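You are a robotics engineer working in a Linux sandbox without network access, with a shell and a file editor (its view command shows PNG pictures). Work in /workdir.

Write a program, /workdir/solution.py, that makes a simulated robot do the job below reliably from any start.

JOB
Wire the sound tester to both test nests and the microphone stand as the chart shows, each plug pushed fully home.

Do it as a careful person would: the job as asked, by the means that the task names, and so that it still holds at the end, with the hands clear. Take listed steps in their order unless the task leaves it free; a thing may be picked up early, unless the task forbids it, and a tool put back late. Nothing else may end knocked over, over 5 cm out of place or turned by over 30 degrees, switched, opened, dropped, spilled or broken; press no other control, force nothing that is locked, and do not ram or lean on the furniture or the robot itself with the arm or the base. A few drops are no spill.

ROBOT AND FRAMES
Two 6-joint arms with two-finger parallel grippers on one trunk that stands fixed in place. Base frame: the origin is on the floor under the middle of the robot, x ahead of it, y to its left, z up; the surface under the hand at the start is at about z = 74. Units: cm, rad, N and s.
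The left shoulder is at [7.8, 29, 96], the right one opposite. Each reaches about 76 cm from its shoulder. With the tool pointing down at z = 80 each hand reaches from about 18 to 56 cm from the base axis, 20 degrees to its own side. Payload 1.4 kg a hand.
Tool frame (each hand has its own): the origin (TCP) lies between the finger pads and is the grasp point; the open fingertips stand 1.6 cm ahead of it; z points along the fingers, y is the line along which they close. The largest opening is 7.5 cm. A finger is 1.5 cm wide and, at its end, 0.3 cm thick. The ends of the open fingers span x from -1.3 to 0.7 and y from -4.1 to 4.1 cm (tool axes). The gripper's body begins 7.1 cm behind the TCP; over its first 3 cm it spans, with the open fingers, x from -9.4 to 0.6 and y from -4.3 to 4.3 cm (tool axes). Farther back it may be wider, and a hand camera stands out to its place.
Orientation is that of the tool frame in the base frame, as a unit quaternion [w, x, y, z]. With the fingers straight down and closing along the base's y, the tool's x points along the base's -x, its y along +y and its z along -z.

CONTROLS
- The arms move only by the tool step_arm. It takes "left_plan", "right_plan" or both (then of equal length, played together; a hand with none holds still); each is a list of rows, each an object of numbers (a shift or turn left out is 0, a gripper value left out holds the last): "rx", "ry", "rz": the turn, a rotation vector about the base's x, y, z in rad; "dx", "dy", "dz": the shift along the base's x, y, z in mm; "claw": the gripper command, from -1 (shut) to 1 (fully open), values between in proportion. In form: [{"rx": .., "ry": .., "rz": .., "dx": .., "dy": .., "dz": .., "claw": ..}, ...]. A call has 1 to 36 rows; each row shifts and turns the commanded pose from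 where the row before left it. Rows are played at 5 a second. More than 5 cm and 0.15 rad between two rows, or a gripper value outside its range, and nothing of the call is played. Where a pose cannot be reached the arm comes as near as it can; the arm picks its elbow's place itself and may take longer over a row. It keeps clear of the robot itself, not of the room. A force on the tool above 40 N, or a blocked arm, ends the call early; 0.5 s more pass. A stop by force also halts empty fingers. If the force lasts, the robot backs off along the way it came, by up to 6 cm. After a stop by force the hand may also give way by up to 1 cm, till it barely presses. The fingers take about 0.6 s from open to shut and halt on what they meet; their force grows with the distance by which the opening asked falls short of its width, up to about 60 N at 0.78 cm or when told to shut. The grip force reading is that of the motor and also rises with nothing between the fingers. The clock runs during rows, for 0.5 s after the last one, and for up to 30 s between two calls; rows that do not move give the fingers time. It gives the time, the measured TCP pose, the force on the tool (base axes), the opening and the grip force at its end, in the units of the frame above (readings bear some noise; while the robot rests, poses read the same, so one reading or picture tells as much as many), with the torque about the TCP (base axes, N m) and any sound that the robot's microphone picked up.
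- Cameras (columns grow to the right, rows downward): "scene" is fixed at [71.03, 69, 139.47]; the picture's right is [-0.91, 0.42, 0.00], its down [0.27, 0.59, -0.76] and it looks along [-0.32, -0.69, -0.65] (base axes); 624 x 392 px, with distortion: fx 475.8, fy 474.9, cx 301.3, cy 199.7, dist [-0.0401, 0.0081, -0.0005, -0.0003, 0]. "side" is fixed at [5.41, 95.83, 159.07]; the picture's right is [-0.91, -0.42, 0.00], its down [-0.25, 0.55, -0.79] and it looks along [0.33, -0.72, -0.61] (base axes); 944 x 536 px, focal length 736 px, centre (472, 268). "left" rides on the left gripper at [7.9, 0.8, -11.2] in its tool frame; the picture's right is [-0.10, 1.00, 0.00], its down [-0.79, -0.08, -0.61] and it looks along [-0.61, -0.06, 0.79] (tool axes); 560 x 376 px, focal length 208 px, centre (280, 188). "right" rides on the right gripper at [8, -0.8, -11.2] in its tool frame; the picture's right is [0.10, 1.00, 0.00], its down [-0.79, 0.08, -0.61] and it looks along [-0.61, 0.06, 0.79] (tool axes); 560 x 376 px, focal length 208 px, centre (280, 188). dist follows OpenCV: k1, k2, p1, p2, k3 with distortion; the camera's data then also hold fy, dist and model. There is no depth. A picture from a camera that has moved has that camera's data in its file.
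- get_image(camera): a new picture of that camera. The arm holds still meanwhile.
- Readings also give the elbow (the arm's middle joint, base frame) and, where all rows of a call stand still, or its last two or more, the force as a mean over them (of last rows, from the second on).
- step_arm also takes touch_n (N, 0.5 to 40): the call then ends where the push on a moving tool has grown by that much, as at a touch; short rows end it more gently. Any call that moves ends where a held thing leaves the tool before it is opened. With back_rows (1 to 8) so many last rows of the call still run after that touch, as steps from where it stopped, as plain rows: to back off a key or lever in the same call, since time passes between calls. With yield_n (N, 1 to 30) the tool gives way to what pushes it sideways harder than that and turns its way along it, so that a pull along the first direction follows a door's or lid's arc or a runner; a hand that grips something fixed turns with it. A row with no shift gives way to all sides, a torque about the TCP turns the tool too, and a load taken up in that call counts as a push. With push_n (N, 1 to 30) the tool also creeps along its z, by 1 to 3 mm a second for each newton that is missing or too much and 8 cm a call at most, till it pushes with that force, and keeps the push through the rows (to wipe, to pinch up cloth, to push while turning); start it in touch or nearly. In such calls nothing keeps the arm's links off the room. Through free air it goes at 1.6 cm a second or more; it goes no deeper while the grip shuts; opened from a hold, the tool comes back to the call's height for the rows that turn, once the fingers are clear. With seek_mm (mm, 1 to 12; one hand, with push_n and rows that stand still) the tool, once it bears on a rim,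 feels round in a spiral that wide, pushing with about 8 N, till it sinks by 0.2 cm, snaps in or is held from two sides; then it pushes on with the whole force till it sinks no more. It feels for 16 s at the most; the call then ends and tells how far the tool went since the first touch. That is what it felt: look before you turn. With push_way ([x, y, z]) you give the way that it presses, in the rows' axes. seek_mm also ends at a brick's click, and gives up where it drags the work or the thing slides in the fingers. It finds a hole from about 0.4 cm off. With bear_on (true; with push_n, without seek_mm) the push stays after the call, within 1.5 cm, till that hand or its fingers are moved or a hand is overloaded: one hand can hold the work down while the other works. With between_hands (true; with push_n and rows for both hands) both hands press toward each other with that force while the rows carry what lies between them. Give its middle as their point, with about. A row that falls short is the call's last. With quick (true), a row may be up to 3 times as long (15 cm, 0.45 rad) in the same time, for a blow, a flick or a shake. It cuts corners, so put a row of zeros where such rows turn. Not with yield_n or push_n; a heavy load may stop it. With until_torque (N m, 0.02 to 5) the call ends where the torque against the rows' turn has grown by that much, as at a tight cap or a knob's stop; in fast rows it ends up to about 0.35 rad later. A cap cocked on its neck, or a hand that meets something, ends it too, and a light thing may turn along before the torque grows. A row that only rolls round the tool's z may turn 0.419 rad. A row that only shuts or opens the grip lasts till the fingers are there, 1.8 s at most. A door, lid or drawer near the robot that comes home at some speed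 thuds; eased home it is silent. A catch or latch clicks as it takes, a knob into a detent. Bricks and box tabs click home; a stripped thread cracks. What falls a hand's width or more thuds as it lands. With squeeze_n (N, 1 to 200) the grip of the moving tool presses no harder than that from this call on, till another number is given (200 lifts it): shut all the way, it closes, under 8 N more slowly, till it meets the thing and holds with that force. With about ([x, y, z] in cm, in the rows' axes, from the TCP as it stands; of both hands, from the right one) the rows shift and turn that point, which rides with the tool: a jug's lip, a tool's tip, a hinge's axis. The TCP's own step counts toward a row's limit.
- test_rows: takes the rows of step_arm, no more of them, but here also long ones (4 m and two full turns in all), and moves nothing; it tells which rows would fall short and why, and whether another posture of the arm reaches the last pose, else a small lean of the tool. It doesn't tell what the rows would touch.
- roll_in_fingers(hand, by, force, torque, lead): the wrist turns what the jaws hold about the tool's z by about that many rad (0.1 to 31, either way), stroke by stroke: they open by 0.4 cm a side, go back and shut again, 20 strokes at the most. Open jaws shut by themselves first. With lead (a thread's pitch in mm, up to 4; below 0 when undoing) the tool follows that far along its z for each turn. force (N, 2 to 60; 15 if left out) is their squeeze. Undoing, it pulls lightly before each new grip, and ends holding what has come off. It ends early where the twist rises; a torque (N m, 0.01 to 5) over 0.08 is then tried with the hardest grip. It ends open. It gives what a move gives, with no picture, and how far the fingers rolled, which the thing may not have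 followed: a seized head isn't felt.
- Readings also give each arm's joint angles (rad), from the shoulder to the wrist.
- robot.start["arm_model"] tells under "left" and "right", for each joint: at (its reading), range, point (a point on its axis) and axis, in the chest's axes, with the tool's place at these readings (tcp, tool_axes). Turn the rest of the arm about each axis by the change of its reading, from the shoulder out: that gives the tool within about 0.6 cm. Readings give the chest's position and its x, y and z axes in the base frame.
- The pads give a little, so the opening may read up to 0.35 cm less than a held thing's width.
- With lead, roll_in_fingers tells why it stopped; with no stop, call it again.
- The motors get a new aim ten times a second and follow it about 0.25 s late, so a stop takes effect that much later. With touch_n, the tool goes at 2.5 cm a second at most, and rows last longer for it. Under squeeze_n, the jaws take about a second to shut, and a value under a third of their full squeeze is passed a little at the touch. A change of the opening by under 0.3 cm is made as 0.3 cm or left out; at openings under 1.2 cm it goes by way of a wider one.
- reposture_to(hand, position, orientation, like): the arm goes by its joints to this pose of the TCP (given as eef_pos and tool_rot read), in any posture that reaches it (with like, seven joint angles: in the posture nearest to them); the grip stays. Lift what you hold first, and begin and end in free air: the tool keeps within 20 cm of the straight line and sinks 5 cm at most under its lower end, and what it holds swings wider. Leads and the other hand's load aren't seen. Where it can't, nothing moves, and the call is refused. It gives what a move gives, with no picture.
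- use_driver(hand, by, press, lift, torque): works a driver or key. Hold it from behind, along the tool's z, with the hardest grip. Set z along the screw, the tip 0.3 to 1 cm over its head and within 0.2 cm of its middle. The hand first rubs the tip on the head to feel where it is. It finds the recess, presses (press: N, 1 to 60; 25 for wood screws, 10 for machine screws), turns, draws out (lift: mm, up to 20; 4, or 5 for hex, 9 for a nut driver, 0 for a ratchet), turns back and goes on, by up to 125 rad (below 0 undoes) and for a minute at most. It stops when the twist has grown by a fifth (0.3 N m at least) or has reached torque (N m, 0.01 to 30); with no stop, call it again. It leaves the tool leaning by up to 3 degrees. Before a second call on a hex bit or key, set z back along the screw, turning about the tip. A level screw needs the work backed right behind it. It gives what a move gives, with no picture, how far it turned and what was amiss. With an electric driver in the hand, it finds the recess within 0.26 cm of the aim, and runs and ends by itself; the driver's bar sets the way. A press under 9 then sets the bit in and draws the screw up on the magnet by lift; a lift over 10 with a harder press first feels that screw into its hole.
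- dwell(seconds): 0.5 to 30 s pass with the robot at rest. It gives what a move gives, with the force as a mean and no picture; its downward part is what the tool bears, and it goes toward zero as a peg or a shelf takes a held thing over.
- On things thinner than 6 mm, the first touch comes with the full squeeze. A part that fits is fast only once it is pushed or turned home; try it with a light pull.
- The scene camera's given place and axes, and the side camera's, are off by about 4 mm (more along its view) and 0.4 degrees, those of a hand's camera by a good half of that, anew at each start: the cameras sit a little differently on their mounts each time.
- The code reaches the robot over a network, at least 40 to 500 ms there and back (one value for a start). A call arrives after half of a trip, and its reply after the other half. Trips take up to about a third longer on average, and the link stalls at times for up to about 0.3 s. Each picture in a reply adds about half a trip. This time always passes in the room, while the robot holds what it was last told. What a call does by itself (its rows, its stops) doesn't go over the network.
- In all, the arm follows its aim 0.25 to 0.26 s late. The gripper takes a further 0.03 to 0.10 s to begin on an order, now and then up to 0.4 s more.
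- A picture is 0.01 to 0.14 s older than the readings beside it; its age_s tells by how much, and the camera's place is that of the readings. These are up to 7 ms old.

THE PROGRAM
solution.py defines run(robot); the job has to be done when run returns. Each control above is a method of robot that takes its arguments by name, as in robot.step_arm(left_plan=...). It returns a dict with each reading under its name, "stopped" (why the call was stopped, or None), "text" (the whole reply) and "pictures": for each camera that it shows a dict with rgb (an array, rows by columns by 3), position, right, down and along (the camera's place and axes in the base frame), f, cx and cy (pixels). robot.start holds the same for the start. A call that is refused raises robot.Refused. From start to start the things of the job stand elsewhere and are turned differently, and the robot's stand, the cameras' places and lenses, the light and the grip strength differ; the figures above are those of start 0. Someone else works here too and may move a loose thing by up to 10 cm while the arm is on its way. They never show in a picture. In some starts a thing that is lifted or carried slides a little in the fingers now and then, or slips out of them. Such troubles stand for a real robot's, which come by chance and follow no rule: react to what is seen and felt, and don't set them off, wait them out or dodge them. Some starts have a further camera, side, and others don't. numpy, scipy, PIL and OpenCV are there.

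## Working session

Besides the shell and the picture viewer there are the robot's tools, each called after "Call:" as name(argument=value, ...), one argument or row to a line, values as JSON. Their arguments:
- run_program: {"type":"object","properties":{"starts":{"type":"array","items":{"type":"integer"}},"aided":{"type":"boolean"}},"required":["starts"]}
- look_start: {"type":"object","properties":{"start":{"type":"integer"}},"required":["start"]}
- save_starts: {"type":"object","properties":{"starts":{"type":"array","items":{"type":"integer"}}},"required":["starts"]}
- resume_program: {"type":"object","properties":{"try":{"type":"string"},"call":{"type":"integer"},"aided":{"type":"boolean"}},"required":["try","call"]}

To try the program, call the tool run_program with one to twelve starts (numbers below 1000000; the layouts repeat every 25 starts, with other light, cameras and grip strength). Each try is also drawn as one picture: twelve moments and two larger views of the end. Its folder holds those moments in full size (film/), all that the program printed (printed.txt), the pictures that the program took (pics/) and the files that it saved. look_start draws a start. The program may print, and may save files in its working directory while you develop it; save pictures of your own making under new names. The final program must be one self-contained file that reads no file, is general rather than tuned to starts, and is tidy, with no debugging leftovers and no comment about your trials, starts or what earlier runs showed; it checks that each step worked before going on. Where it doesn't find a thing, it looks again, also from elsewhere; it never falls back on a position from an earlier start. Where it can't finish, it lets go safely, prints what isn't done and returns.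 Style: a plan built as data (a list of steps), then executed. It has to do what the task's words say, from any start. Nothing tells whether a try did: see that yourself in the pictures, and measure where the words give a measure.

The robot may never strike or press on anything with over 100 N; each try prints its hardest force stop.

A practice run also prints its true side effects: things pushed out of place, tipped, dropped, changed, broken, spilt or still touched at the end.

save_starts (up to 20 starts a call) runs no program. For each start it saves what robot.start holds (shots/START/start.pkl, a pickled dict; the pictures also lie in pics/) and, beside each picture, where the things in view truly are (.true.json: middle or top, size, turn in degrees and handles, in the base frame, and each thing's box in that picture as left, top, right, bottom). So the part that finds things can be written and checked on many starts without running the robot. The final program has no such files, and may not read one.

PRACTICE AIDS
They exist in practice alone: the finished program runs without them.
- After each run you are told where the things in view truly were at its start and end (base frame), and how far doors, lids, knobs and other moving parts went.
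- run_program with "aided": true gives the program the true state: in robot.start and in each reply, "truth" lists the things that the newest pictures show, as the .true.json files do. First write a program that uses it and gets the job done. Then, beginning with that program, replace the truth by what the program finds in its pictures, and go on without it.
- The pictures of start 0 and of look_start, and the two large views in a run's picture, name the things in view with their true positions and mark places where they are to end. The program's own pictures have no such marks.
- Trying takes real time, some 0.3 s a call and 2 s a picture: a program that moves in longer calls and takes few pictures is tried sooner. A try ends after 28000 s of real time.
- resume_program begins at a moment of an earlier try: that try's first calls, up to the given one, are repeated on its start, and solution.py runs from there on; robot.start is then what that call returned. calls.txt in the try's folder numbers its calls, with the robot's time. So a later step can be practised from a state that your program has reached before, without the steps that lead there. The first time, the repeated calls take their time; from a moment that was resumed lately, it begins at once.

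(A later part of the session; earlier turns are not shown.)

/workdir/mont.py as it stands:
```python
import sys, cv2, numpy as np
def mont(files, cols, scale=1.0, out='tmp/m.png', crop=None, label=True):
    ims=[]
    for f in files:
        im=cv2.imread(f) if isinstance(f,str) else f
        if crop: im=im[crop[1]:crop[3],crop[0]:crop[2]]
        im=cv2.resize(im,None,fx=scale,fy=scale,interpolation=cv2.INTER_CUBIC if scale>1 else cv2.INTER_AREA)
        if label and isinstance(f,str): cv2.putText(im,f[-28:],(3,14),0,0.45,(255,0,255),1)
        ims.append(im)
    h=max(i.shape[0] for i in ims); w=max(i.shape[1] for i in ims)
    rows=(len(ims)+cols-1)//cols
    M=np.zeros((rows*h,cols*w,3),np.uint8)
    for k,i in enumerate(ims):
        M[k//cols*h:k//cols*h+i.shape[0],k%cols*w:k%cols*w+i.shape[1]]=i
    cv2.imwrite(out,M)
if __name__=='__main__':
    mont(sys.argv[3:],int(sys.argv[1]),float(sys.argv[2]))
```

```bash
cd /workdir && cat src/60_job.py
```

```text
# ---------------------------------------------------------------- the job

LOOKOUTS = [(-19, 14, 21), (-19, -20, 21), (-14, -3, 17), (-24, -3, 18), (-16, 28, 19), (-16, -35, 19)]
TRIES = 5  # in a row for one end of a lead


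class Job(Rig):
    def __init__(self, robot):
        super().__init__(robot)
        self.leads = [Lead(sockets) for sockets in CHART]
        self.views = []  # of the bench as it is now
        self.busy = None  # the arm that is down among the leads
        self.refuge = None  # where the plug that it holds can be laid down
        self.fixed_cameras = [name for name in robot.start["pictures"] if name not in HANDS]

    # ------------------------------------------------------------ getting about

    def travel(self, arm, p, R, opening=OPEN):
        """Take a hand to a pose over the top of everything, after clearing the other out of its way."""
        other = self.arms[arm.side > 0]
        if arm.side * (min(p[1], arm.pose[0][1], key=lambda y: arm.side * y) - other.pose[0][1]) < 30:
            self.park(other)
        now, axes = arm.pose
        floor = ground_height(now) + 14
        self.move(arm, *[(now + UP * (floor - now[2]), axes)] * int(now[2] < floor - 2),
                  *[(p + UP * (14 - p[2]), R)] * int(p[2] < 12), (p, R), opening=opening)

    def park(self, arm):
        p = arm.from_base(np.array([24.0, arm.side * 38, BENCH + 24]))
        now, axes = arm.pose
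        if np.linalg.norm(now - p) > 3:
            self.move(arm, (now + UP * max(14 - now[2], 0), axes), (p, tool_axes(arm.errors[9] + arm.side * 0.3, 0)))

    def arms_near(self, point):
        return sorted(self.arms, key=lambda arm: abs(wrap(arm.bearing(point) - arm.errors[9])))

    def look_from(self, place, pitches=(-0.1, 0.1, 0.3), arm=None):
        p = np.array(place, float)
        arm = arm or self.arms_near(p)[0]
        p[0] += max(16 - np.linalg.norm(arm.from_shoulder(p)), 0)
        poses = [(p, tool_axes(0, pitch)) for pitch in pitches]
        self.travel(arm, *next((pose for pose in poses if arm.reaches(pose)), poses[-1]))
        return self.look(arm)

    # ------------------------------------------------------------ finding things

    def locate_station(self):
        pictures = self.robot.start["pictures"]
        for arm in self.arms:
            arm.fit_mount(pictures[arm.name])
        for reach in (None, 24, 36):
            if reach:
                for arm in self.arms:
                    self.move(arm, (np.array([reach, arm.side * (60 - reach), BENCH + 24]), tool_axes(0, 0.2)))
                pictures = {name: self.picture(name) for name in pictures}
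            views = [View(pictures[name]) for name in self.fixed_cameras]
            views += [arm.own_view(pictures[arm.name]) for arm in self.arms]
            base = next((base for base in map(find_station, views) if base is not None), None)
            if base is not None:
                self.views = []
                for arm in self.arms:
                    arm.errors[6:] = base
                    self.views.append(arm.own_view(pictures[arm.name]))
                    arm.locate(self.views[-1])
                self.follow_leads([plug for view in self.views for plug in find_plugs(view)])
                return True
        return False

    def calibrate(self, arm):
        """Learn the arm's errors from a view of the station with the hand held as for plugging."""
        y = (arm.from_base(np.array([45.0, arm.side * 18, 0]))[1] - 3 + arm.side * 14) / 2
        self.travel(arm, np.array([-9, y, 16.0]), tool_axes(0, 1.0), opening=7.5)
        arm.fit_mount(self.picture(arm.name))
        return self.look(arm).quality > PLACED or self.look_from((-14, y, 17), (0.5,), arm).quality > PLACED

    def follow_leads(self, plugs, colours=()):
        """Update the leads of each colour that is seen in full, and of these colours anyway; gives the former."""
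        whole = set()
        for colour in PLUG_RADIUS:
            leads = [lead for lead in self.leads if lead.colour == colour]
            shares, unsure = share_out(leads, distinct(plug for plug in plugs if plug.colour == colour)[:6])
            if all(plug and plug.score > SURE for share in shares for plug in share):
                whole.add(colour)
            if colour in whole or colour in colours:
                for lead, share in zip(leads, shares):
                    lead.loose = [new or old and replace(old, score=0.0) for old, new in zip(lead.loose, share)]
                    lead.mixed_up = (lead.mixed_up or unsure) and sum(map(len, shares)) > 2
        return whole

    def survey(self, *wanted):
        """Look over the bench, from more and more places, till the loose ends of the wanted leads are found."""
        colours, plugs, self.views = {lead.colour for lead in wanted}, [], []
        for place in sorted(LOOKOUTS[:2], key=lambda place: abs(place[1] - wanted[0].place[1])) + LOOKOUTS[2:]:
            self.views.append(self.look_from(place))
            plugs += find_plugs(self.views[-1])
            if colours <= self.follow_leads(plugs):
                break
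        else:
            self.follow_leads(plugs, colours)
        log('  survey', len(self.views), [round(v.quality, 2) for v in self.views], check_leads(self)); log('  margins', np.round(SPY.margins[-3:], 1)) if min(SPY.margins[-3:]) < 3 else None  #D

    def inspect(self, lead, end):
        """Look at a lying plug from both sides, as a stiff cable may hold its rear up."""
        plug = lead.loose[end]
        above = np.r_[plug.middle[:2], 12.0]
        arm = self.arms_near(above)[0]
        x, y, _ = plug.aside * np.copysign(1, plug.aside[1])
        across = heading(np.clip(np.arctan2(y, x), 1.1, np.pi - 1.1))  # so that the fingers don't hide it
        places = [np.minimum(above + [1, 0, 0] + aside * across, [-13, 99, 99]) for aside in (-10, 10)]
        places.sort(key=lambda place: np.linalg.norm(place - arm.pose[0]))
        views = [self.look_from(place, arm=arm) for place in places]
        sightings = [sighting(view, plug) for view in views]
        if all(sightings):
            lead.loose[end] = in_depth(views, sightings)
        self.views += views
        log('   inspect', [round(v.quality, 2) for v in views], [bool(s) for s in sightings], check_plug(lead.loose[end]))  #D

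    def emptied(self, lead):
        """Those of the lead's seated sockets that look empty from two sides."""
        empty = list(lead.seated)
        for aside in (0, 5):
            if empty:
                view = self.look_from((-12, lead.place[1] - aside * np.sign(lead.place[1]), 13), (0.65,))
                log('  final', lead.sockets, '#%d %.2f' % (SPY.pic, view.quality), [round(hole_contrast(view, s), 2) for s in empty])  #D
                empty = [socket for socket in empty if view.quality > PLACED and hole_contrast(view, socket) > 0.42]
        return empty

    def check_sockets(self):
        """If a plug was heard to pop out unbidden, find it and count it as loose again; True if all are still in."""
        lost = [(lead, socket) for lead in self.leads if "pop" in self.heard for socket in self.emptied(lead)]
        for lead, socket in lost:
            lead.seated.remove(socket)
            lead.stuck.discard(socket)
            lead.loose.append(None)
        return not lost

    # ------------------------------------------------------------ handling plugs

    @property
    def seated(self):
        return [socket for lead in self.leads for socket in lead.seated]

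    def begin_handling(self, arm, p, R):
        self.park(self.arms[arm.side > 0])
        self.travel(arm, p, R)
        self.busy = arm

    def touch_down(self, arm, p, R, opening):
        """Feel for the bench with the fingertips, then rise to the pose if that is higher."""
        low = p - max(p[2] + (FINGER[:2] @ R[2]).min() - 0.1, 0) * UP
        self.move(arm, (p + 1.3 * UP, R), speed=2, within=0.15, opening=opening)
        self.press(arm, [(low + height * UP, R) for height in (0.9, 0.6, 0.3, 0.0, -0.25)], [0, 0, 0, 1, 3])
        log('    contact', arm.pose[0] - low, SPY.last[arm.name + '_force'], 'rise %.2f open %.2f' % (p[2] - low[2], arm.opening))  #D
        if np.linalg.norm((arm.pose[0] - p).clip([-np.inf, -np.inf, 0])) > 0.9:
            raise Setback("the fingers can't get down to the plug")
        if p[2] > arm.pose[0][2] + 0.35:
            self.move(arm, (p - 0.1 * UP, R), speed=0.3, free=False)
        else:
            self.press(arm, [arm.pose], [1])

    def pick(self, arm, grip, lead, end):
        """Take an end of a lead from where it lies, and lift it."""
        p, R = grip.pose(lead.loose[end])
        self.begin_handling(arm, p + 5 * UP, R)
        plug = sighting(self.look(arm), lead.loose[end])
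        if not plug or not grip.fits(arm, plug, self.seated, 0.01):
            raise Setback("the plug isn't where it was")
        lead.loose[end] = plug
        log('    above', check_plug(plug), 'crowd %.2f' % crowding(self.views, plug))  #D
        room = 1.1 if crowding(self.views, plug) < 0.08 else 0.4
        self.touch_down(arm, *grip.pose(plug), 2 * PLUG_RADIUS[plug.colour] + room)
        self.take_hold(arm, in_fingers(plug, *arm.pose))
        p, R = arm.pose
        self.move(arm, (p + 7 * UP, R), speed=1.5)
        arm.check_hold()

    def put_down(self, arm, spot):
        """Lay the held plug on a spot, and rise."""
        x, y, _ = -spot.way * np.sign(arm.held.way[0])
        R = tool_axes(np.arctan2(y, x), 0)
        p = spot.middle - R @ arm.held.middle
        p[2] = max(FINGER[0, 2], arm.held.tip[2] + 0.3, arm.held.at(-4)[2] + 0.3) + 0.2
        self.move(arm, (p + 5 * UP, R), (p + UP, R), speed=2)
        self.press(arm, [(p + height * UP, R) for height in (0.5, 0.0)], [0, 0])
        self.let_go(arm)
        self.move(arm, (p + 7 * UP, R), speed=2, free=False)

    def arms_for(self, socket):
        """The arms that can work at a socket, the nearer first."""
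        near, far = self.arms_near(socket_place(socket))
        work = Socket(self, far, socket)
        return [near, far] if abs(wrap(work.bearing - far.errors[9])) < 0.68 and work.in_reach() else [near]

    def spot_for(self, lead, plug, arm, pin_ahead, next_arm):
        """Where an arm can lay down a plug so that the next can take it from straight above; None if nowhere."""
        return next((spot for spot in free_spots(self.views, lead, plug)[:2000]
                     if Grip(0, pin_ahead).fits(arm, spot, self.seated)
                     and Grip(0).fits(next_arm, spot, self.seated, 0.25)), None)

    def ways_to_fetch(self, lead, socket):
        """The ways to take up a loose end of the lead for the socket, the best first."""
        arms, side = self.arms_for(socket), np.sign(socket_place(socket)[1] - lead.place[1])

        def cost(way):
            earlier = [old for old in lead.tried if np.linalg.norm(old.place - way.place) < 1.5]
            return (6 * max(crowding(self.views, lead.loose[way.end]), 0.1) - 0.03 * side * way.place[1]
                    + abs(way.grip.pitch + 0.05) + 0.4 * (way.arm is not arms[0]) + 2 * (not way.onward)
                    + way.grip.pin_ahead + sum(1 + 4 * ((old.arm, old.grip) == (way.arm, way.grip)) for old in earlier))

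        return sorted((Fetch(end, arm, grip, plug.middle, arm in arms and not grip.pin_ahead and grip.pitch < 0.4)
                       for (end, plug), arm, grip in itertools.product(enumerate(lead.loose), self.arms, GRIPS)
                       if plug and plug.score > 0 and grip.fits(arm, plug, self.seated, 0.1)), key=cost)

    def advance(self, lead):
        """Get one more end of the lead home, or at least to a better place; False if none can be taken up."""
        self.survey(lead)
        y = np.mean([plug.middle[1] for plug in lead.loose if plug] or lead.place[1])
        twin = next((other for other in self.leads if other.colour == lead.colour and other is not lead), None)
        tangled = twin and lead.crosses(twin) and not lead.hoists
        sockets = sorted(set(lead.sockets) - set(lead.seated), key=lambda name: abs(socket_place(name)[1] - y))
        socket = sockets[-1 if tangled else 0]  # a tangled lead is first taken off to its far socket's side
        log('== %s t=%.0f' % (socket, SPY.time), 'crowd', np.array([crowding(self.views, p) for p in lead.loose if p]))  #D
        ways = self.ways_to_fetch(lead, socket)
        for way in ways[:8]:
            spot = self.spot_for(lead, lead.loose[way.end], way.arm, way.grip.pin_ahead, self.arms_for(socket)[0])
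            if way.onward or spot:
                break
        else:
            return False
        stranded = bool(lead.tried) and len({way.end for way in ways}) < len(lead.loose)
        lead.tried.append(way)
        self.inspect(lead, way.end)
        log('   roll' if way.onward else '   relocate', way.arm.name, '%.1f' % way.grip.pitch, way.grip.pin_ahead, check_plug(lead.loose[way.end]), *(['->', spot.nose, spot.way] if spot and not way.onward else []))  #D
        self.refuge = spot or lead.loose[way.end]
        self.pick(way.arm, way.grip, lead, way.end)
        lead.loose[way.end] = self.refuge
        if lead.mixed_up and lead.seated and not way.grip.pin_ahead and not self.is_tethered(way.arm, lead):
            lead.loose, self.refuge = twin.loose[:1], clearing(self.views, twin, way.arm)
            self.hoist(way.arm, twin)
        elif (stranded or tangled) and lead.hoists < 3 and not way.grip.pin_ahead:
            self.refuge = clearing(self.views, lead, way.arm)
            log('   TEXT hoist', self.refuge.nose)  #D
            self.hoist(way.arm, lead)
        elif way.onward and way.arm.held.middle[2] < 1.5:
            work = Socket(self, way.arm, socket)
            if not work.has_slant:
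                work.give_slant(lead, y, self.seated)
            work.approach()
            lead.failures[socket] += 1
            if not work.plug_in(lead.failures[socket] - 1):
                lead.stuck.add(socket)
            lead.failures[socket] = 0
            lead.seated.append(socket)
            del lead.loose[way.end]
            way.arm.held = None
            work.retreat()
        else:
            self.put_down(way.arm, self.refuge)
        return True

    def hoist(self, arm, lead):
        """Lift a lead clear of everything by its held end, and lay it on the open bench."""
        lead.hoists += 1
        lead.loose = [self.refuge, far_end(arm, self.refuge)]
        for pose in hoisting(arm, self.refuge):
            self.move(arm, pose, speed=2)
        self.put_down(arm, self.refuge)

    def is_tethered(self, arm, lead):
        """Whether the held end is this lead's own: then the cable holds it back on a way off from the seated end."""
        try:
            for pose in stretching(arm, socket_place(lead.seated[0])):
                self.move(arm, pose, speed=1.5, free=False)
        except Stopped:
            lead.mixed_up = False
        log('   TEXT tethered', not lead.mixed_up, arm.pose[0], SPY.misses[-1])  #D
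        arm.check_hold()
        return not lead.mixed_up

    def lay_out_anew(self, lead):
        """Unplug and hoist a lead whose other end is out of sight or reach."""
        socket = lead.seated[0]
        arm = self.arms_for(socket)[0]
        self.refuge = clearing(self.views, lead, arm)
        log('== unplug', socket, self.refuge.nose)  #D
        self.begin_handling(arm, socket_place(socket) + [-14, 0, 9], tool_axes(0, 0.5))
        Socket(self, arm, socket).unplug()
        lead.seated, lead.stuck = [], set()
        self.hoist(arm, lead)

    def rise(self, arm):
        p, R = arm.pose
        self.move(arm, (p + UP * max(ground_height(p, 4.0) + 8 - p[2], 0), R), speed=1, free=False)

    def recover(self):
        """Free the busy hand, lay down what it still holds, and bring each command back in step with its arm."""
        def works(action, *details):
            try:
                action(arm, *details)
            except (Setback, self.robot.Refused) as trouble:
                print(f"{arm.name} arm: {trouble}")
                log('   TEXT recover', action.__name__, trouble)  #D
                return False
            return True

        for arm in self.arms:
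            if arm is self.busy:
                if not works(self.rise) or arm.holds():
                    works(self.back_out)
                if arm.holds():
                    works(self.put_down, self.refuge)
                works(self.let_go)
                works(self.rise)
            works(self.settle)

    def attempt(self, action, lead):
        """Do something to a lead, and recover from a setback in it; False if there was no way to begin."""
        self.busy = None
        try:
            return action(lead)
        except Setback as trouble:
            print(f"{lead.colour} lead: {trouble}")
            log('   SETBACK', trouble)  #D
            self.recover()
            return True

    def persist(self, lead):
        """Advance a lead till it is joined, or till an end has had all its tries."""
        for ends in (2, 1):
            for _ in range(TRIES):
                if len(lead.loose) != ends or not self.attempt(self.advance, lead):
                    break

    def join(self, lead, anew):
        """Bring both ends of a lead home; while the second can't be brought there, begin anew up to so many times."""
        self.persist(lead)
        for _ in range(anew):
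            if lead.loose and lead.seated:
                self.attempt(self.lay_out_anew, lead)
                self.persist(lead)
        return not lead.loose and not lead.stuck

    def find_leads(self):
        self.survey(*self.leads)
        return True

    def clear(self, arm):
        self.park(arm)
        return arm.held is None


# ---------------------------------------------------------------- the plan

@dataclass
class Step:
    what: str
    action: partial  # tells whether it has worked
    vital: bool = False


def make_plan(job):
    def wiring(anew):
        return [*[Step("join {} to {}".format(*lead.sockets), partial(job.join, lead, anew)) for lead in job.leads],
                Step("have all plugs stay in their sockets", partial(job.check_sockets))]

    return [
        Step("find the tester", partial(job.locate_station), vital=True),
        *[Step(f"calibrate the {arm.name} arm", partial(job.calibrate, arm)) for arm in job.arms],
        Step("find the leads", partial(job.find_leads)),
        *wiring(anew=2),
        *wiring(anew=1),  # the later rounds only make up for what is missing
        *wiring(anew=0),
        *[Step(f"take the {arm.name} hand clear", partial(job.clear, arm)) for arm in job.arms],
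    ]


def run(robot):
    robot = spy(robot)  #D
    job, done = Job(robot), {}
    for step in make_plan(job):
        try:
            done[step.what] = step.action()
        except (Setback, robot.Refused) as trouble:
            print(f"{step.what}: {trouble}")
            log('   SETBACK', step.what, trouble)  #D
            done[step.what] = False
            job.recover()
        if step.vital and not done[step.what]:
            break
    missing = [what for what, worked in done.items() if not worked]
    print("Not done: " + "; ".join(missing) if missing else "All leads are plugged in.")
    finish(job)  #D
```

```bash
cd /workdir && cut -c1-150 runs/034_start416/printed.txt; grep -n reposture runs/034_start416/calls.txt | awk '{print $1,$2}' | tr '\n' ';'; ls runs/034_start416/pics | grep png | tr '\n' ' '; cat v.py
```

```text
stopped in row 5 (left hand): the force on the tool passed its limit at 40 N (the readings are from after the stop); the commanded pose is now the mea
red lead: something holds the hand back
red lead: stopped in row 10 (right hand): the force on the tool passed its limit at 41 N (the readings are from after the stop); the commanded pose is
red lead: something holds the hand back
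red lead: something holds the hand back
red lead: something holds the hand back
red lead: something holds the hand back
red lead: something holds the hand back
red lead: stopped in row 9 (right hand): the force on the tool passed its limit at 42 N (the readings are from after the stop); the commanded pose is 
red lead: something holds the hand back
red lead: something holds the hand back
red lead: something holds the hand back
red lead: something holds the hand back
red lead: something holds the hand back
red lead: stopped in row 9 (right hand): the force on the tool passed its limit at 42 N (the readings are from after the stop); the commanded pose is 
red lead: something holds the hand back
red lead: something holds the hand back
red lead: something holds the hand back
red lead: something holds the hand back
white lead: something holds the hand back
All leads are plugged in.
173:173 304.5;195:195 349.2;196:196 350.0;200:200 354.8;202:202 359.4;203:203 360.2;205:205 363.2;206:206 364.0;207:207 364.8;209:209 367.8;210:210 368.6;211:211 369.4;213:213 372.4;214:214 373.2;215:215 374.0;217:217 376.7;218:218 377.7;219:219 378.5;221:221 381.8;222:222 382.6;223:223 383.5;225:225 387.7;226:226 388.6;228:228 391.5;229:229 392.3;230:230 393.1;232:232 395.9;233:233 396.7;234:234 397.5;236:236 400.3;237:237 401.1;238:238 401.9;240:240 404.7;241:241 405.5;242:242 406.3;244:244 409.6;245:245 410.5;246:246 411.3;248:248 415.7;249:249 416.5;251:251 419.5;252:252 420.3;253:253 421.1;255:255 423.9;256:256 424.7;257:257 425.5;259:259 428.3;260:260 429.1;261:261 429.9;263:263 432.6;264:264 433.4;265:265 434.3;267:267 437.0;268:268 437.8;269:269 438.6;000_left.png 000_right.png 000_scene.png 000_side.png 004_left.png 005_left.png 008_right.png 009_right.png 013_right.png 015_left.png 018_right.png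 020_right.png 023_right.png 027_right.png 036_right.png 046_right.png 056_right.png 058_right.png 060_right.png 064_right.png 084_right.png 087_right.png 089_right.png 091_right.png 109_right.png 112_right.png 114_right.png 118_left.png 130_left.png 139_left.png 148_left.png 151_left.png 153_left.png 155_left.png 157_left.png 159_left.png 162_left.png 179_right.png 181_right.png 183_right.png 186_right.png 193_right.png 201_right.png 211_right.png 213_right.png 215_right.png 219_right.png 311_right.png 314_left.png 317_left.png 319_left.png 321_left.png 330_left.png 337_left.png 344_left.png 347_left.png 349_left.png 351_left.png 353_left.png 355_left.png 359_left.png 361_left.png 374_right.png 377_left.png 380_left.png 383_right.png 395_right.png 403_right.png 410_right.png 412_right.png 414_right.png 416_right.png 418_right.png 421_right.png 424_right.png 436_left.png 439_left.png 442_left.png 444_left.png 452_left.png 460_left.png 467_left.png 469_left.png 471_left.png 473_left.png 475_left.png 477_left.png 480_left.png 493_left.png 495_left.png 497_left.png 499_left.png 511_left.png 517_left.png 524_left.png 526_left.png 528_left.png 531_left.png 544_left.png 546_left.png 548_left.png 550_left.png 558_left.png 566_left.png 568_left.png 575_left.png 577_left.png 579_left.png 582_left.png 584_left.png 596_left.png 598_left.png 600_left.png 602_left.png 610_left.png 618_left.png 626_left.png 628_left.png 630_left.png 632_left.png 634_left.png 636_left.png 639_left.png 641_left.png 654_right.png 657_left.png 659_left.png 661_left.png 672_left.png 676_left.png 683_left.png 685_left.png 688_left.png 690_left.png 693_left.png "view pictures: v.py cols scale [cx0,y0,x1,y1] run:start:n[,n..] ...   (picture at or before call n; suffix + for the first after)"
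import sys,glob,os
from mont import *
def pics(d):
    F=sorted((int(os.path.basename(f).split('_')[0]),f) for f in glob.glob(d+'/pics/*.png')); F=[f for k,f in F if k]
    N=[int(l.split()[0]) for l in open(d+'/calls.txt') if 'get_image' in l]
    return list(zip(N,F))
if __name__=='__main__':
  fs=[]; a=sys.argv[3:]; crop=None
  if a[0].startswith('c'): crop=tuple(map(int,a[0][1:].split(','))); a=a[1:]
  for x in a:
    run,st,ns=x.split(':'); P=pics(sorted(glob.glob('runs/*%s_start%s'%(run,st)))[-1])
    for n in ns.split(','):
        k,f=[p for p in P if p[0]>int(n[:-1])][0] if n[-1]=='+' else [p for p in P if p[0]<=int(n)][-1]
        im=cv2.imread(f)
        if crop: im=im[crop[1]:crop[3],crop[0]:crop[2]].copy()
        cv2.putText(im,'%s:%d %s'%(st,k,f.split('_')[-1][0]),(3,13),0,.45,(255,0,255),1); fs.append(im)
  mont(fs,int(sys.argv[1]),float(sys.argv[2]))
```

```bash
cd /workdir && sed -n 160,280p runs/034_start416/calls.txt | tr '\n' ';'; python v.py 3 0.8 034:416:166,172,174+,182,186,190,194,195+ ; ls runs/034_start416/film; wc -l runs/034_start416/printed.txt
```

```text
160 286.1 s step_arm;161 286.2 s get_image;162 288.0 s step_arm;163 289.2 s step_arm;164 290.4 s step_arm;165 291.6 s step_arm;166 293.1 s step_arm;167 296.7 s step_arm;168 296.8 s get_image;169 298.4 s step_arm;170 300.6 s step_arm;171 302.0 s step_arm;172 303.6 s step_arm;173 304.5 s reposture_to;174 307.2 s step_arm;175 309.2 s step_arm;176 311.9 s step_arm;177 311.9 s get_image;178 314.7 s step_arm;179 314.8 s get_image;180 316.6 s step_arm;181 316.7 s get_image;182 318.6 s step_arm;183 320.6 s step_arm;184 320.8 s get_image;185 322.9 s step_arm;186 324.5 s step_arm;187 328.3 s step_arm;188 332.2 s step_arm;189 336.0 s step_arm;190 339.8 s step_arm;191 342.0 s step_arm;192 344.1 s step_arm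;193 346.1 s step_arm;194 348.3 s step_arm;195 349.2 s reposture_to;196 350.0 s reposture_to;197 351.3 s step_arm;198 352.8 s step_arm;199 354.0 s step_arm;200 354.8 s reposture_to;201 358.6 s step_arm;202 359.4 s reposture_to;203 360.2 s reposture_to;204 362.2 s step_arm;205 363.2 s reposture_to;206 364.0 s reposture_to;207 364.8 s reposture_to;208 366.8 s step_arm;209 367.8 s reposture_to;210 368.6 s reposture_to;211 369.4 s reposture_to;212 371.4 s step_arm;213 372.4 s reposture_to;214 373.2 s reposture_to;215 374.0 s reposture_to;216 375.8 s step_arm;217 376.7 s reposture_to;218 377.7 s reposture_to;219 378.5 s reposture_to;220 381.0 s step_arm;221 381.8 s reposture_to;222 382.6 s reposture_to;223 383.5 s reposture_to;224 386.9 s step_arm;225 387.7 s reposture_to;226 388.6 s reposture_to;227 390.6 s step_arm;228 391.5 s reposture_to;229 392.3 s reposture_to;230 393.1 s reposture_to;231 395.0 s step_arm;232 395.9 s reposture_to;233 396.7 s reposture_to;234 397.5 s reposture_to;235 399.4 s step_arm;236 400.3 s reposture_to;237 401.1 s reposture_to;238 401.9 s reposture_to;239 403.7 s step_arm;240 404.7 s reposture_to;241 405.5 s reposture_to;242 406.3 s reposture_to;243 408.8 s step_arm;244 409.6 s reposture_to;245 410.5 s reposture_to;246 411.3 s reposture_to;247 414.9 s step_arm;248 415.7 s reposture_to;249 416.5 s reposture_to;250 418.6 s step_arm;251 419.5 s reposture_to;252 420.3 s reposture_to;253 421.1 s reposture_to;254 422.9 s step_arm;255 423.9 s reposture_to;256 424.7 s reposture_to;257 425.5 s reposture_to;258 427.3 s step_arm;259 428.3 s reposture_to;260 429.1 s reposture_to;261 429.9 s reposture_to;262 431.7 s step_arm;263 432.6 s reposture_to;264 433.4 s reposture_to;265 434.3 s reposture_to;266 436.1 s step_arm;267 437.0 s reposture_to;268 437.8 s reposture_to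;269 438.6 s reposture_to;270 440.4 s step_arm;271 440.5 s get_image;272 443.5 s step_arm;273 443.6 s get_image;274 449.0 s step_arm;275 451.2 s step_arm;276 451.3 s get_image;277 454.4 s step_arm;278 454.5 s get_image;279 458.0 s step_arm;280 458.1 s get_image;00_0s.png
01_42s.png
02_78s.png
03_120s.png
04_175s.png
05_243s.png
06_378s.png
07_523s.png
08_684s.png
09_802s.png
10_939s.png
11_1070s.png
21 runs/034_start416/printed.txt
```

View /workdir/tmp/m.png

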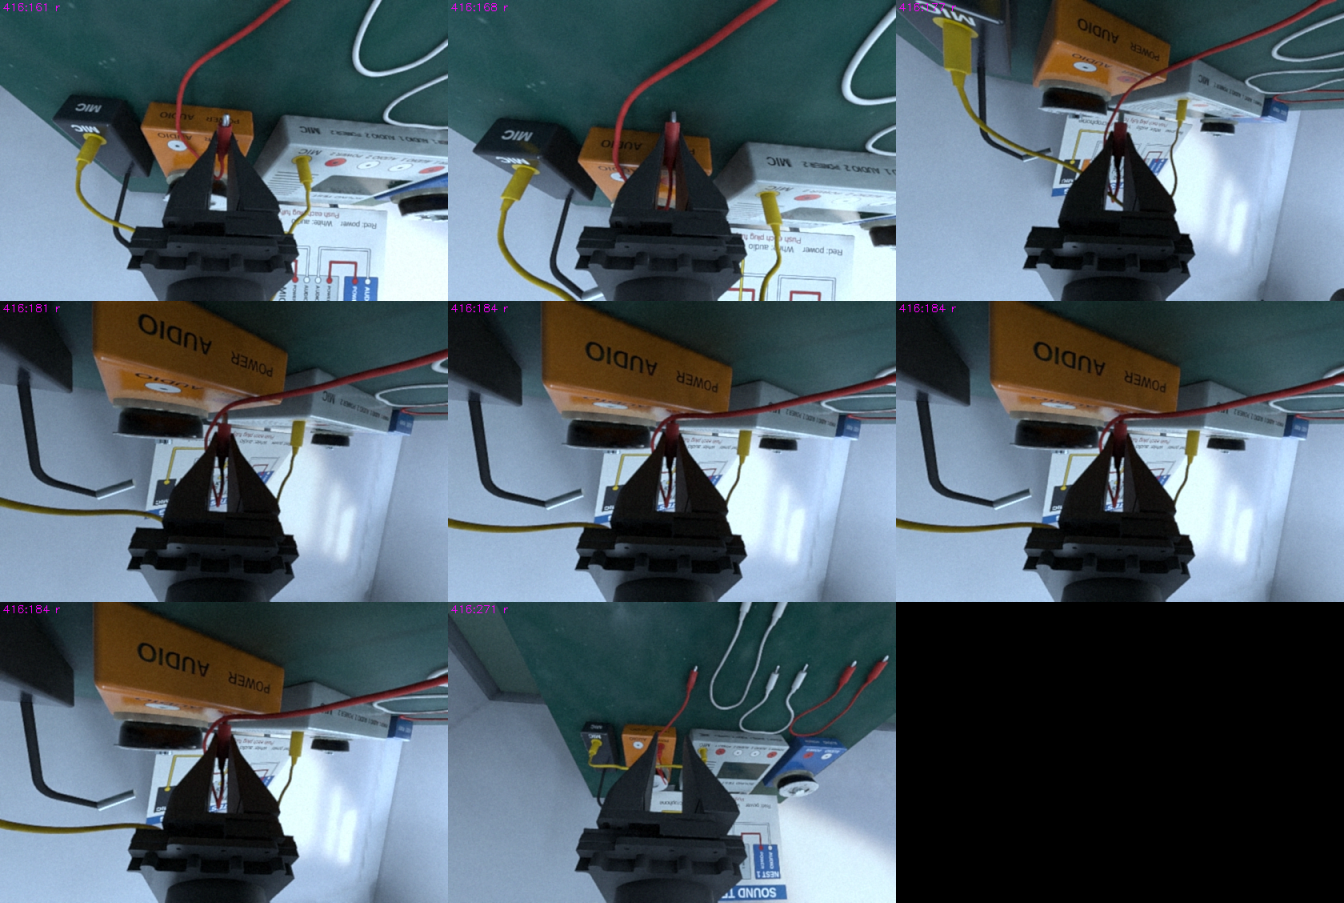

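```bash
cd /workdir && python -c "
import cv2,numpy as np
a=cv2.imread('runs/034_start416/film/06_378s.png');b=cv2.imread('runs/034_start416/film/07_523s.png');c=cv2.imread('runs/034_start416/film/11_1070s.png');print(a.shape)
h,w=a.shape[:2]
f=lambda a:cv2.resize(a[int(.15*h):,int(.15*w):int(.7*w)],None,fx=1.9,fy=1.9,interpolation=cv2.INTER_CUBIC)
cv2.imwrite('tmp/m.png',np.hstack([f(a),f(b)]))"; cat src/58_insertion.py
```

```text
(400, 640, 3)


# ---------------------------------------------------------------- plugging in

SLANT = np.radians(30)  # of a plug in the fingers: when it is upright, the hand and its camera then clear the bench
LEAST_SLANT = np.radians(25.5)
FINGER_BACK = np.array([-1.9, 0, 0.07])  # a point on the fingers' sloping back edge
OFF_FINGER_BACK = np.array([-0.749, 0, 0.663])
EDGE_PITCH = {"red": 0.38, "white": 0.3, "yellow": 0.05}  # of the hand, at which a slanted pin still clears the bench
STANDBY = (-6, 0, 4)  # the offset at which a plug is turned upright


class Socket:
    """An arm's work at a socket.

    Offsets are those of the held pin's tip from the socket: ahead in the arm's plane, aside, and up."""

    SHIFTS = np.arange(-1.0, 1.2, 0.025)
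    AIMS = np.arange(-1.2, 1.21, 0.025)

    def __init__(self, rig, arm, name):
        self.rig, self.arm, self.name = rig, arm, name
        self.colour, self.place = SOCKETS[name][2], socket_place(name)
        self.bearing, self.edge = arm.bearing(self.place), self.place + [FRONT, 0, 0]
        self.axes = np.array([heading(self.bearing), heading(self.bearing + np.pi / 2), UP])
        self.home = -PIN_LENGTH[self.colour] * UP
        self.picked = arm.held or self.slanted(0.9 * UP, SLANT)
        self.expect(self.picked)

    @property
    def snapped(self):
        return "snap" in self.rig.heard

    @property
    def has_slant(self):
        return -self.held.dip > LEAST_SLANT + 0.02

    def slanted(self, middle, slant):
        way = np.array([np.cos(slant), 0, np.sin(slant)])
        return Plug(self.colour, middle + way * BODY_LENGTH / 2, way)

    def expect(self, held):
        """Take this as the plug's pose in the tool's frame."""
        self.held = self.expected = held
        self.shift, self.corners = 0.0, [np.zeros(1)]  #D
        self.R = tool_axes(self.bearing, np.pi / 2 - max(-held.dip, LEAST_SLANT))

    def pose(self, offset, R=None):
        R = self.R if R is None else R
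        return self.place + np.asarray(offset) @ self.axes - R @ self.held.tip, R

    def offset(self, pose=None):
        p, R = pose or self.arm.pose
        return self.axes @ (p + R @ self.held.tip - self.place)

    def over_edge(self, height, edge=None):
        """The pose with the backs of the fingers so high over a place on a box's front edge."""
        edge = self.edge if edge is None else edge
        for_reach = np.interp(np.linalg.norm(self.arm.from_shoulder(edge)), (46.3, 53.3), (0.05, 0.26))
        R = tool_axes(0, max(EDGE_PITCH[self.colour], for_reach))
        return edge - R @ (FINGER_BACK + height * UP), R

    def in_reach(self):
        return self.arm.reaches(self.pose((0, 0, 1))) and self.arm.reaches(self.over_edge(3))

    def before_edge(self, gap, aside):
        return self.edge + [-gap, aside, 5], tool_axes(self.bearing / 2, 0.35)

    def true_pose(self, force=0.0):
        """A new view, and the tool's pose as it shows it, else as the joints do."""
        view = self.rig.look(self.arm, loaded=force > 0)
        self.arm.check_hold()
        p, R = self.arm.pose
        return view, self.arm.pose_in(view) if view.quality > PLACED else (p + UP * 0.025 * force, R)

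    def look(self, force=0.0):
        """The offset, after allowing for how far the plug has slid along in the fingers."""
        view, pose = self.true_pose(force)
        if not force:
            evidence = rear_corners(view, self.arm.mount, self.expected, self.SHIFTS)
            self.shift, self.corners = self.SHIFTS[evidence.argmax()], [10 * evidence]  #D
            if evidence.max() > 0.6:
                self.held = replace(self.expected, nose=self.expected.at(self.SHIFTS[evidence.argmax()]))
        log('      F%2d q%.2f' % (force, view.quality), 'seen', self.offset(pose), check_held(self, view))  #D
        return self.offset(pose)

    def tilted(self, edge, gap):
        """The picked plug's pose once the box's edge has lifted it, up to this place and gap under the fingers."""
        (x, _, depth), before = self.picked.middle, -self.picked.dip
        slant = 0.34 + 0.168 * depth - 0.087 * edge[2] + 0.12 * max(before, 0) - 0.4 * max(gap - 0.13, 0)
        depth = 0.65 + 0.68 * depth + 0.3 * before - 0.8 * PLUG_RADIUS[self.colour]
        return self.slanted(np.array([x, 0, depth]), max(slant, -self.held.dip))

    def tilt_on_edge(self, aside):
        """Tilt the plug in a light hold: the box's edge lifts its rear till the fingers land on the edge too.

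        The hand comes from so far aside, which draws a loop of the cable from under the fingers."""
        self.rig.move(self.arm, self.before_edge(11, aside), *[self.before_edge(6, aside / 5)] * bool(aside),
                      self.over_edge(3.4), speed=2.5)
        self.true_pose()
        in_hand(self.rig, self.arm, self.held, 'before', self.edge, aside)  #D
        self.rig.move(self.arm, self.over_edge(2.5), speed=1, within=0.12)
        self.rig.grip(self.arm, 0, squeeze=3)
        for heights, forces in ((np.linspace(2.2, -0.2, 13), np.linspace(0, 4, 13)), ([-0.2] * 3, [5, 6.5, 8])):
            self.rig.press(self.arm, [self.over_edge(height) for height in heights], forces, FINGER_BACK,
                           tool_axes(0, EDGE_PITCH[self.colour])[:, 2])
            p, R = self.true_pose(forces[-1])[1]
            edge = (self.edge - p) @ R
            gap = (edge - FINGER_BACK) @ OFF_FINGER_BACK
            held = self.tilted(edge, gap)
            in_hand(self.rig, self.arm, held, 'pressed', self.edge, gap)  #D
            landed = gap < 0.2 and (edge[2] < 0.3 or -held.dip > LEAST_SLANT)
            if landed:
                break
        self.rig.grip(self.arm, 0)
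        self.expect(held)
        self.arm.held = held
        return landed or gap < 0.4 and self.has_slant

    def give_slant(self, lead, y, seated):
        """Tilt the plug at one edge after another till it has its slant; the lead lies at this y."""
        for trial in range(4):
            self.edge = next((edge for edge in lead.edges(self.name, seated)
                              if self.arm.reaches(self.over_edge(3, edge), 0.01)), self.edge)
            tilted = self.tilt_on_edge(lead.sides(self.edge, y)[trial])
            if not (tilted and abs(self.edge - self.place)[1] < 1 and self.lift_off()):
                self.rig.back_out(self.arm)
            if tilted:
                return
            lead.blocked.append(self.edge)
        raise Setback("the plug won't tilt in the fingers")

    def lift_off(self):
        """Rise from the edge and lean the hand back in stages; False if a cable over the gripper holds it down."""
        try:
            self.rig.move(self.arm, self.over_edge(3.5), speed=1, free=False)
            for pose in glide(self.arm, self.arm.pose, self.pose(STANDBY), 2.5)[1:-2:2]:
                self.rig.move(self.arm, pose, speed=2.5, free=False)
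        except Stopped:
            log('   TEXT hooked')  #D
            return False
        return True

    def approach(self):
        """Bring the plug upright over the socket."""
        if np.linalg.norm((self.offset() - STANDBY)[:2]) > 6:
            self.rig.move(self.arm, (self.place + [-15, 0, 5], tool_axes(self.bearing / 2, 0.35)), speed=2.5)
        self.rig.move(self.arm, self.pose(STANDBY), speed=2.5)
        self.look()
        in_hand(self.rig, self.arm, self.expected, 'after')  #D
        self.rig.move(self.arm, self.pose((0, 0, 1.6)), speed=1.5)
        self.look()
        if (self.held.nose - FINGER[0]) @ self.held.way < 0.05:
            raise Setback("the plug is held too near its nose")

    def sweep(self, start, end):
        """Draw the pin over the box's top beside the socket, to clear away a cable that lies there."""
        self.rig.move(self.arm, self.pose((start, 0.8, 1.6)), self.pose((start, 0.8, 0.3)), speed=1)
        aheads = np.r_[start, np.linspace(start, end, 16)]
        self.rig.press(self.arm, [self.pose((ahead, 0.8, 0)) for ahead in aheads], 0.5 + 0 * aheads, self.held.tip)
        self.rig.move(self.arm, self.pose((end, 0.8, 3)), self.pose((0, 0, 3)), self.pose((0, 0, 1.6)), speed=1)
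        self.look()

    def line_up(self, ahead):
        """Bring the tip just over the socket. Sideways it is moved by the wrist, as the first joint has play."""
        aside = self.offset()[1]
        self.rig.move(self.arm, self.pose((ahead, aside if abs(aside) < 0.4 else 0, 0.9)), speed=1)
        for _ in range(4):
            aside = self.look()[1]
            if abs(aside) < 0.06:
                break
            _, R, J = self.arm.truly(self.arm.q)
            twists = np.c_[np.r_[-aside * self.axes[1], 0, 0, 0], np.r_[np.cross(R @ self.held.tip, UP), UP]]
            for_shift, for_turn = np.linalg.solve(J, twists)[0]
            self.R = turn(UP * np.clip(-for_shift / for_turn, -0.04, 0.04)) @ self.R
            self.rig.move(self.arm, self.pose((ahead, 0, self.offset()[2] - 0.1)))
        self.rig.move(self.arm, self.pose((ahead, self.offset()[1], 0.25)), speed=0.5)

    def push(self, offset, forces, rock=0.0):
        """Press at this offset with these forces in turn, then rock the plug about its tip by so many rad."""
        lean = 0.35 * np.clip((forces[-1] - 12) / 16, 0, 1)
        tilts = [np.array([min(rock, 0.03) * np.sin(3 * angle), rock * np.sin(angle), 0]) @ self.axes
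                 for angle in np.arange(1, 12 * (rock > 0)) * np.pi / 6]
        poses = [self.pose(offset, turn(tilt) @ self.R) for tilt in [0 * UP] * len(forces) + tilts + [0 * UP]]
        try:
            self.rig.press(self.arm, poses, np.pad(forces, (0, len(tilts) + 1), "edge"), self.held.tip,
                           unit(lean * self.axes[0] - UP))
        except Stopped as stop:
            print(stop)

    def find_hole(self):
        """Set the tip down at the likeliest places in turn till it sinks in; gives the offset there."""
        belief = np.exp(-0.5 * (self.AIMS / 0.18) ** 2) + 0.1 * np.exp(-0.5 * (self.AIMS / 0.45) ** 2)
        for _ in range(14):
            ahead = self.AIMS[ndimage.gaussian_filter1d(belief, 4).argmax()]
            self.line_up(ahead)
            offset = self.offset() * [0, 1, 0] + [ahead, 0, -0.2]
            log('     peck %.2f from' % ahead, self.offset())  #D
            self.push(offset, [0, 2, 4, 6])
            seen = self.look(6)
            if 0.1 < -seen[2] < 0.35:
                self.push(offset + [0, 0, -0.2], [8, 10], 0.025)
                seen = self.look(10)
            if -seen[2] >= 0.35:
                return np.r_[seen[0], self.offset()[1], seen[2]]
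            belief = belief * (1 - 0.9 * np.exp(-((self.AIMS - seen[0]) / 0.16) ** 4 - (seen[1] / 0.16) ** 2))
            self.push(self.offset() * [1, 1, 0], [3, 0])
            self.rig.move(self.arm, self.pose(self.offset() * [1, 1, 0] + [0, 0, 1.3]), speed=0.7, free=False)
        raise Setback("the pin doesn't find the hole")

    def bear(self, offset, force, rock):
        """Push the plug down the hole at this offset, or pull it up; gives how far it went."""
        ahead, _, height = self.offset()
        self.push([(ahead + offset[0]) / 2, offset[1], height - 0.15 * np.sign(force)], [0.9 * force, force], rock)
        log('      push %d' % force, self.offset(), (self.axes @ SPY.last[self.arm.name + '_force']).round())  #D
        return abs(height - self.offset()[2])

    def ease(self, offset, force):
        self.push(np.r_[offset[:2], self.offset()[2] + 0.015 * force], [0.6 * force, 0.3 * force, 0])

    def push_home(self, offset):
        """Push harder and harder till the plug snaps in, then rock it onto its seat."""
        force = 9
        for _ in range(20):
            sunk = self.bear(offset, force, np.interp(force, (12, 15, 21), (0, 0.035, 0.09)))
            if self.snapped or force > 29:
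                break
            force += 3 * (sunk < 0.3)
        log('     snapped', self.snapped, force)  #D
        if self.snapped:
            force = np.clip(force, 18, 21)
            for share in (0.85, 1):
                self.bear(offset, share * force, 0.045)
        self.ease(offset, force)

    def draw_out(self):
        """Pull harder and harder till the plug comes up with the hand; False if it stays."""
        start = self.offset()
        for force in range(6, 34, 3):
            self.bear(start, -force, np.interp(force, (15, 21), (0, 0.06)))
            if self.offset()[2] > start[2] + 0.04 * force + 0.7:
                self.rig.move(self.arm, self.pose((0, 0, 3)), speed=1, free=False)
                return self.arm.holds()
        self.ease(start, -force)
        return False

    def take_standing(self):
        """Take hold of the plug that stands in the socket."""
        self.expect(self.slanted(0.9 * UP, SLANT))
        for offset in ([-5, 0, 2], [-2.5, 0, 0.5]):
            self.rig.move(self.arm, self.pose(self.home + offset), speed=2, within=0.2)
            self.rig.look(self.arm)
        poses = glide(self.arm, self.arm.pose, self.pose(self.home + [0, 0, 0.1]), 0.7)
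        self.rig.press(self.arm, poses, [0] * len(poses))
        self.rig.take_hold(self.arm, self.held)

    def leave(self):
        self.rig.let_go(self.arm)
        self.rig.move(self.arm, self.pose(self.offset() + [-5, 0, 2]), speed=1.5, free=False)

    def plug_in(self, failures):
        """Push the plug into the socket, after so many failures; False if it sticks without having snapped in."""
        if failures:
            self.sweep(*((2.2, -4.5) if failures % 2 else (-2.4, 3.2)))
        self.rig.heard.discard("snap")
        self.push_home(self.find_hole())
        if not self.snapped:
            if self.draw_out():
                raise Setback("the plug doesn't snap in")
            self.leave()
            self.take_standing()
            self.push_home(self.offset())
        return self.snapped

    def unplug(self):
        heard = set(self.rig.heard)
        self.take_standing()
        if not self.draw_out():
            self.leave()
            self.take_standing()
            self.push_home(self.offset())
            self.leave()
            raise Setback("the plug doesn't come out")
        self.rig.heard = heard

    def retreat(self):
        self.leave()
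        self.rig.move(self.arm, self.pose((-14, 0, 8), tool_axes(self.bearing, 0.5)))
```

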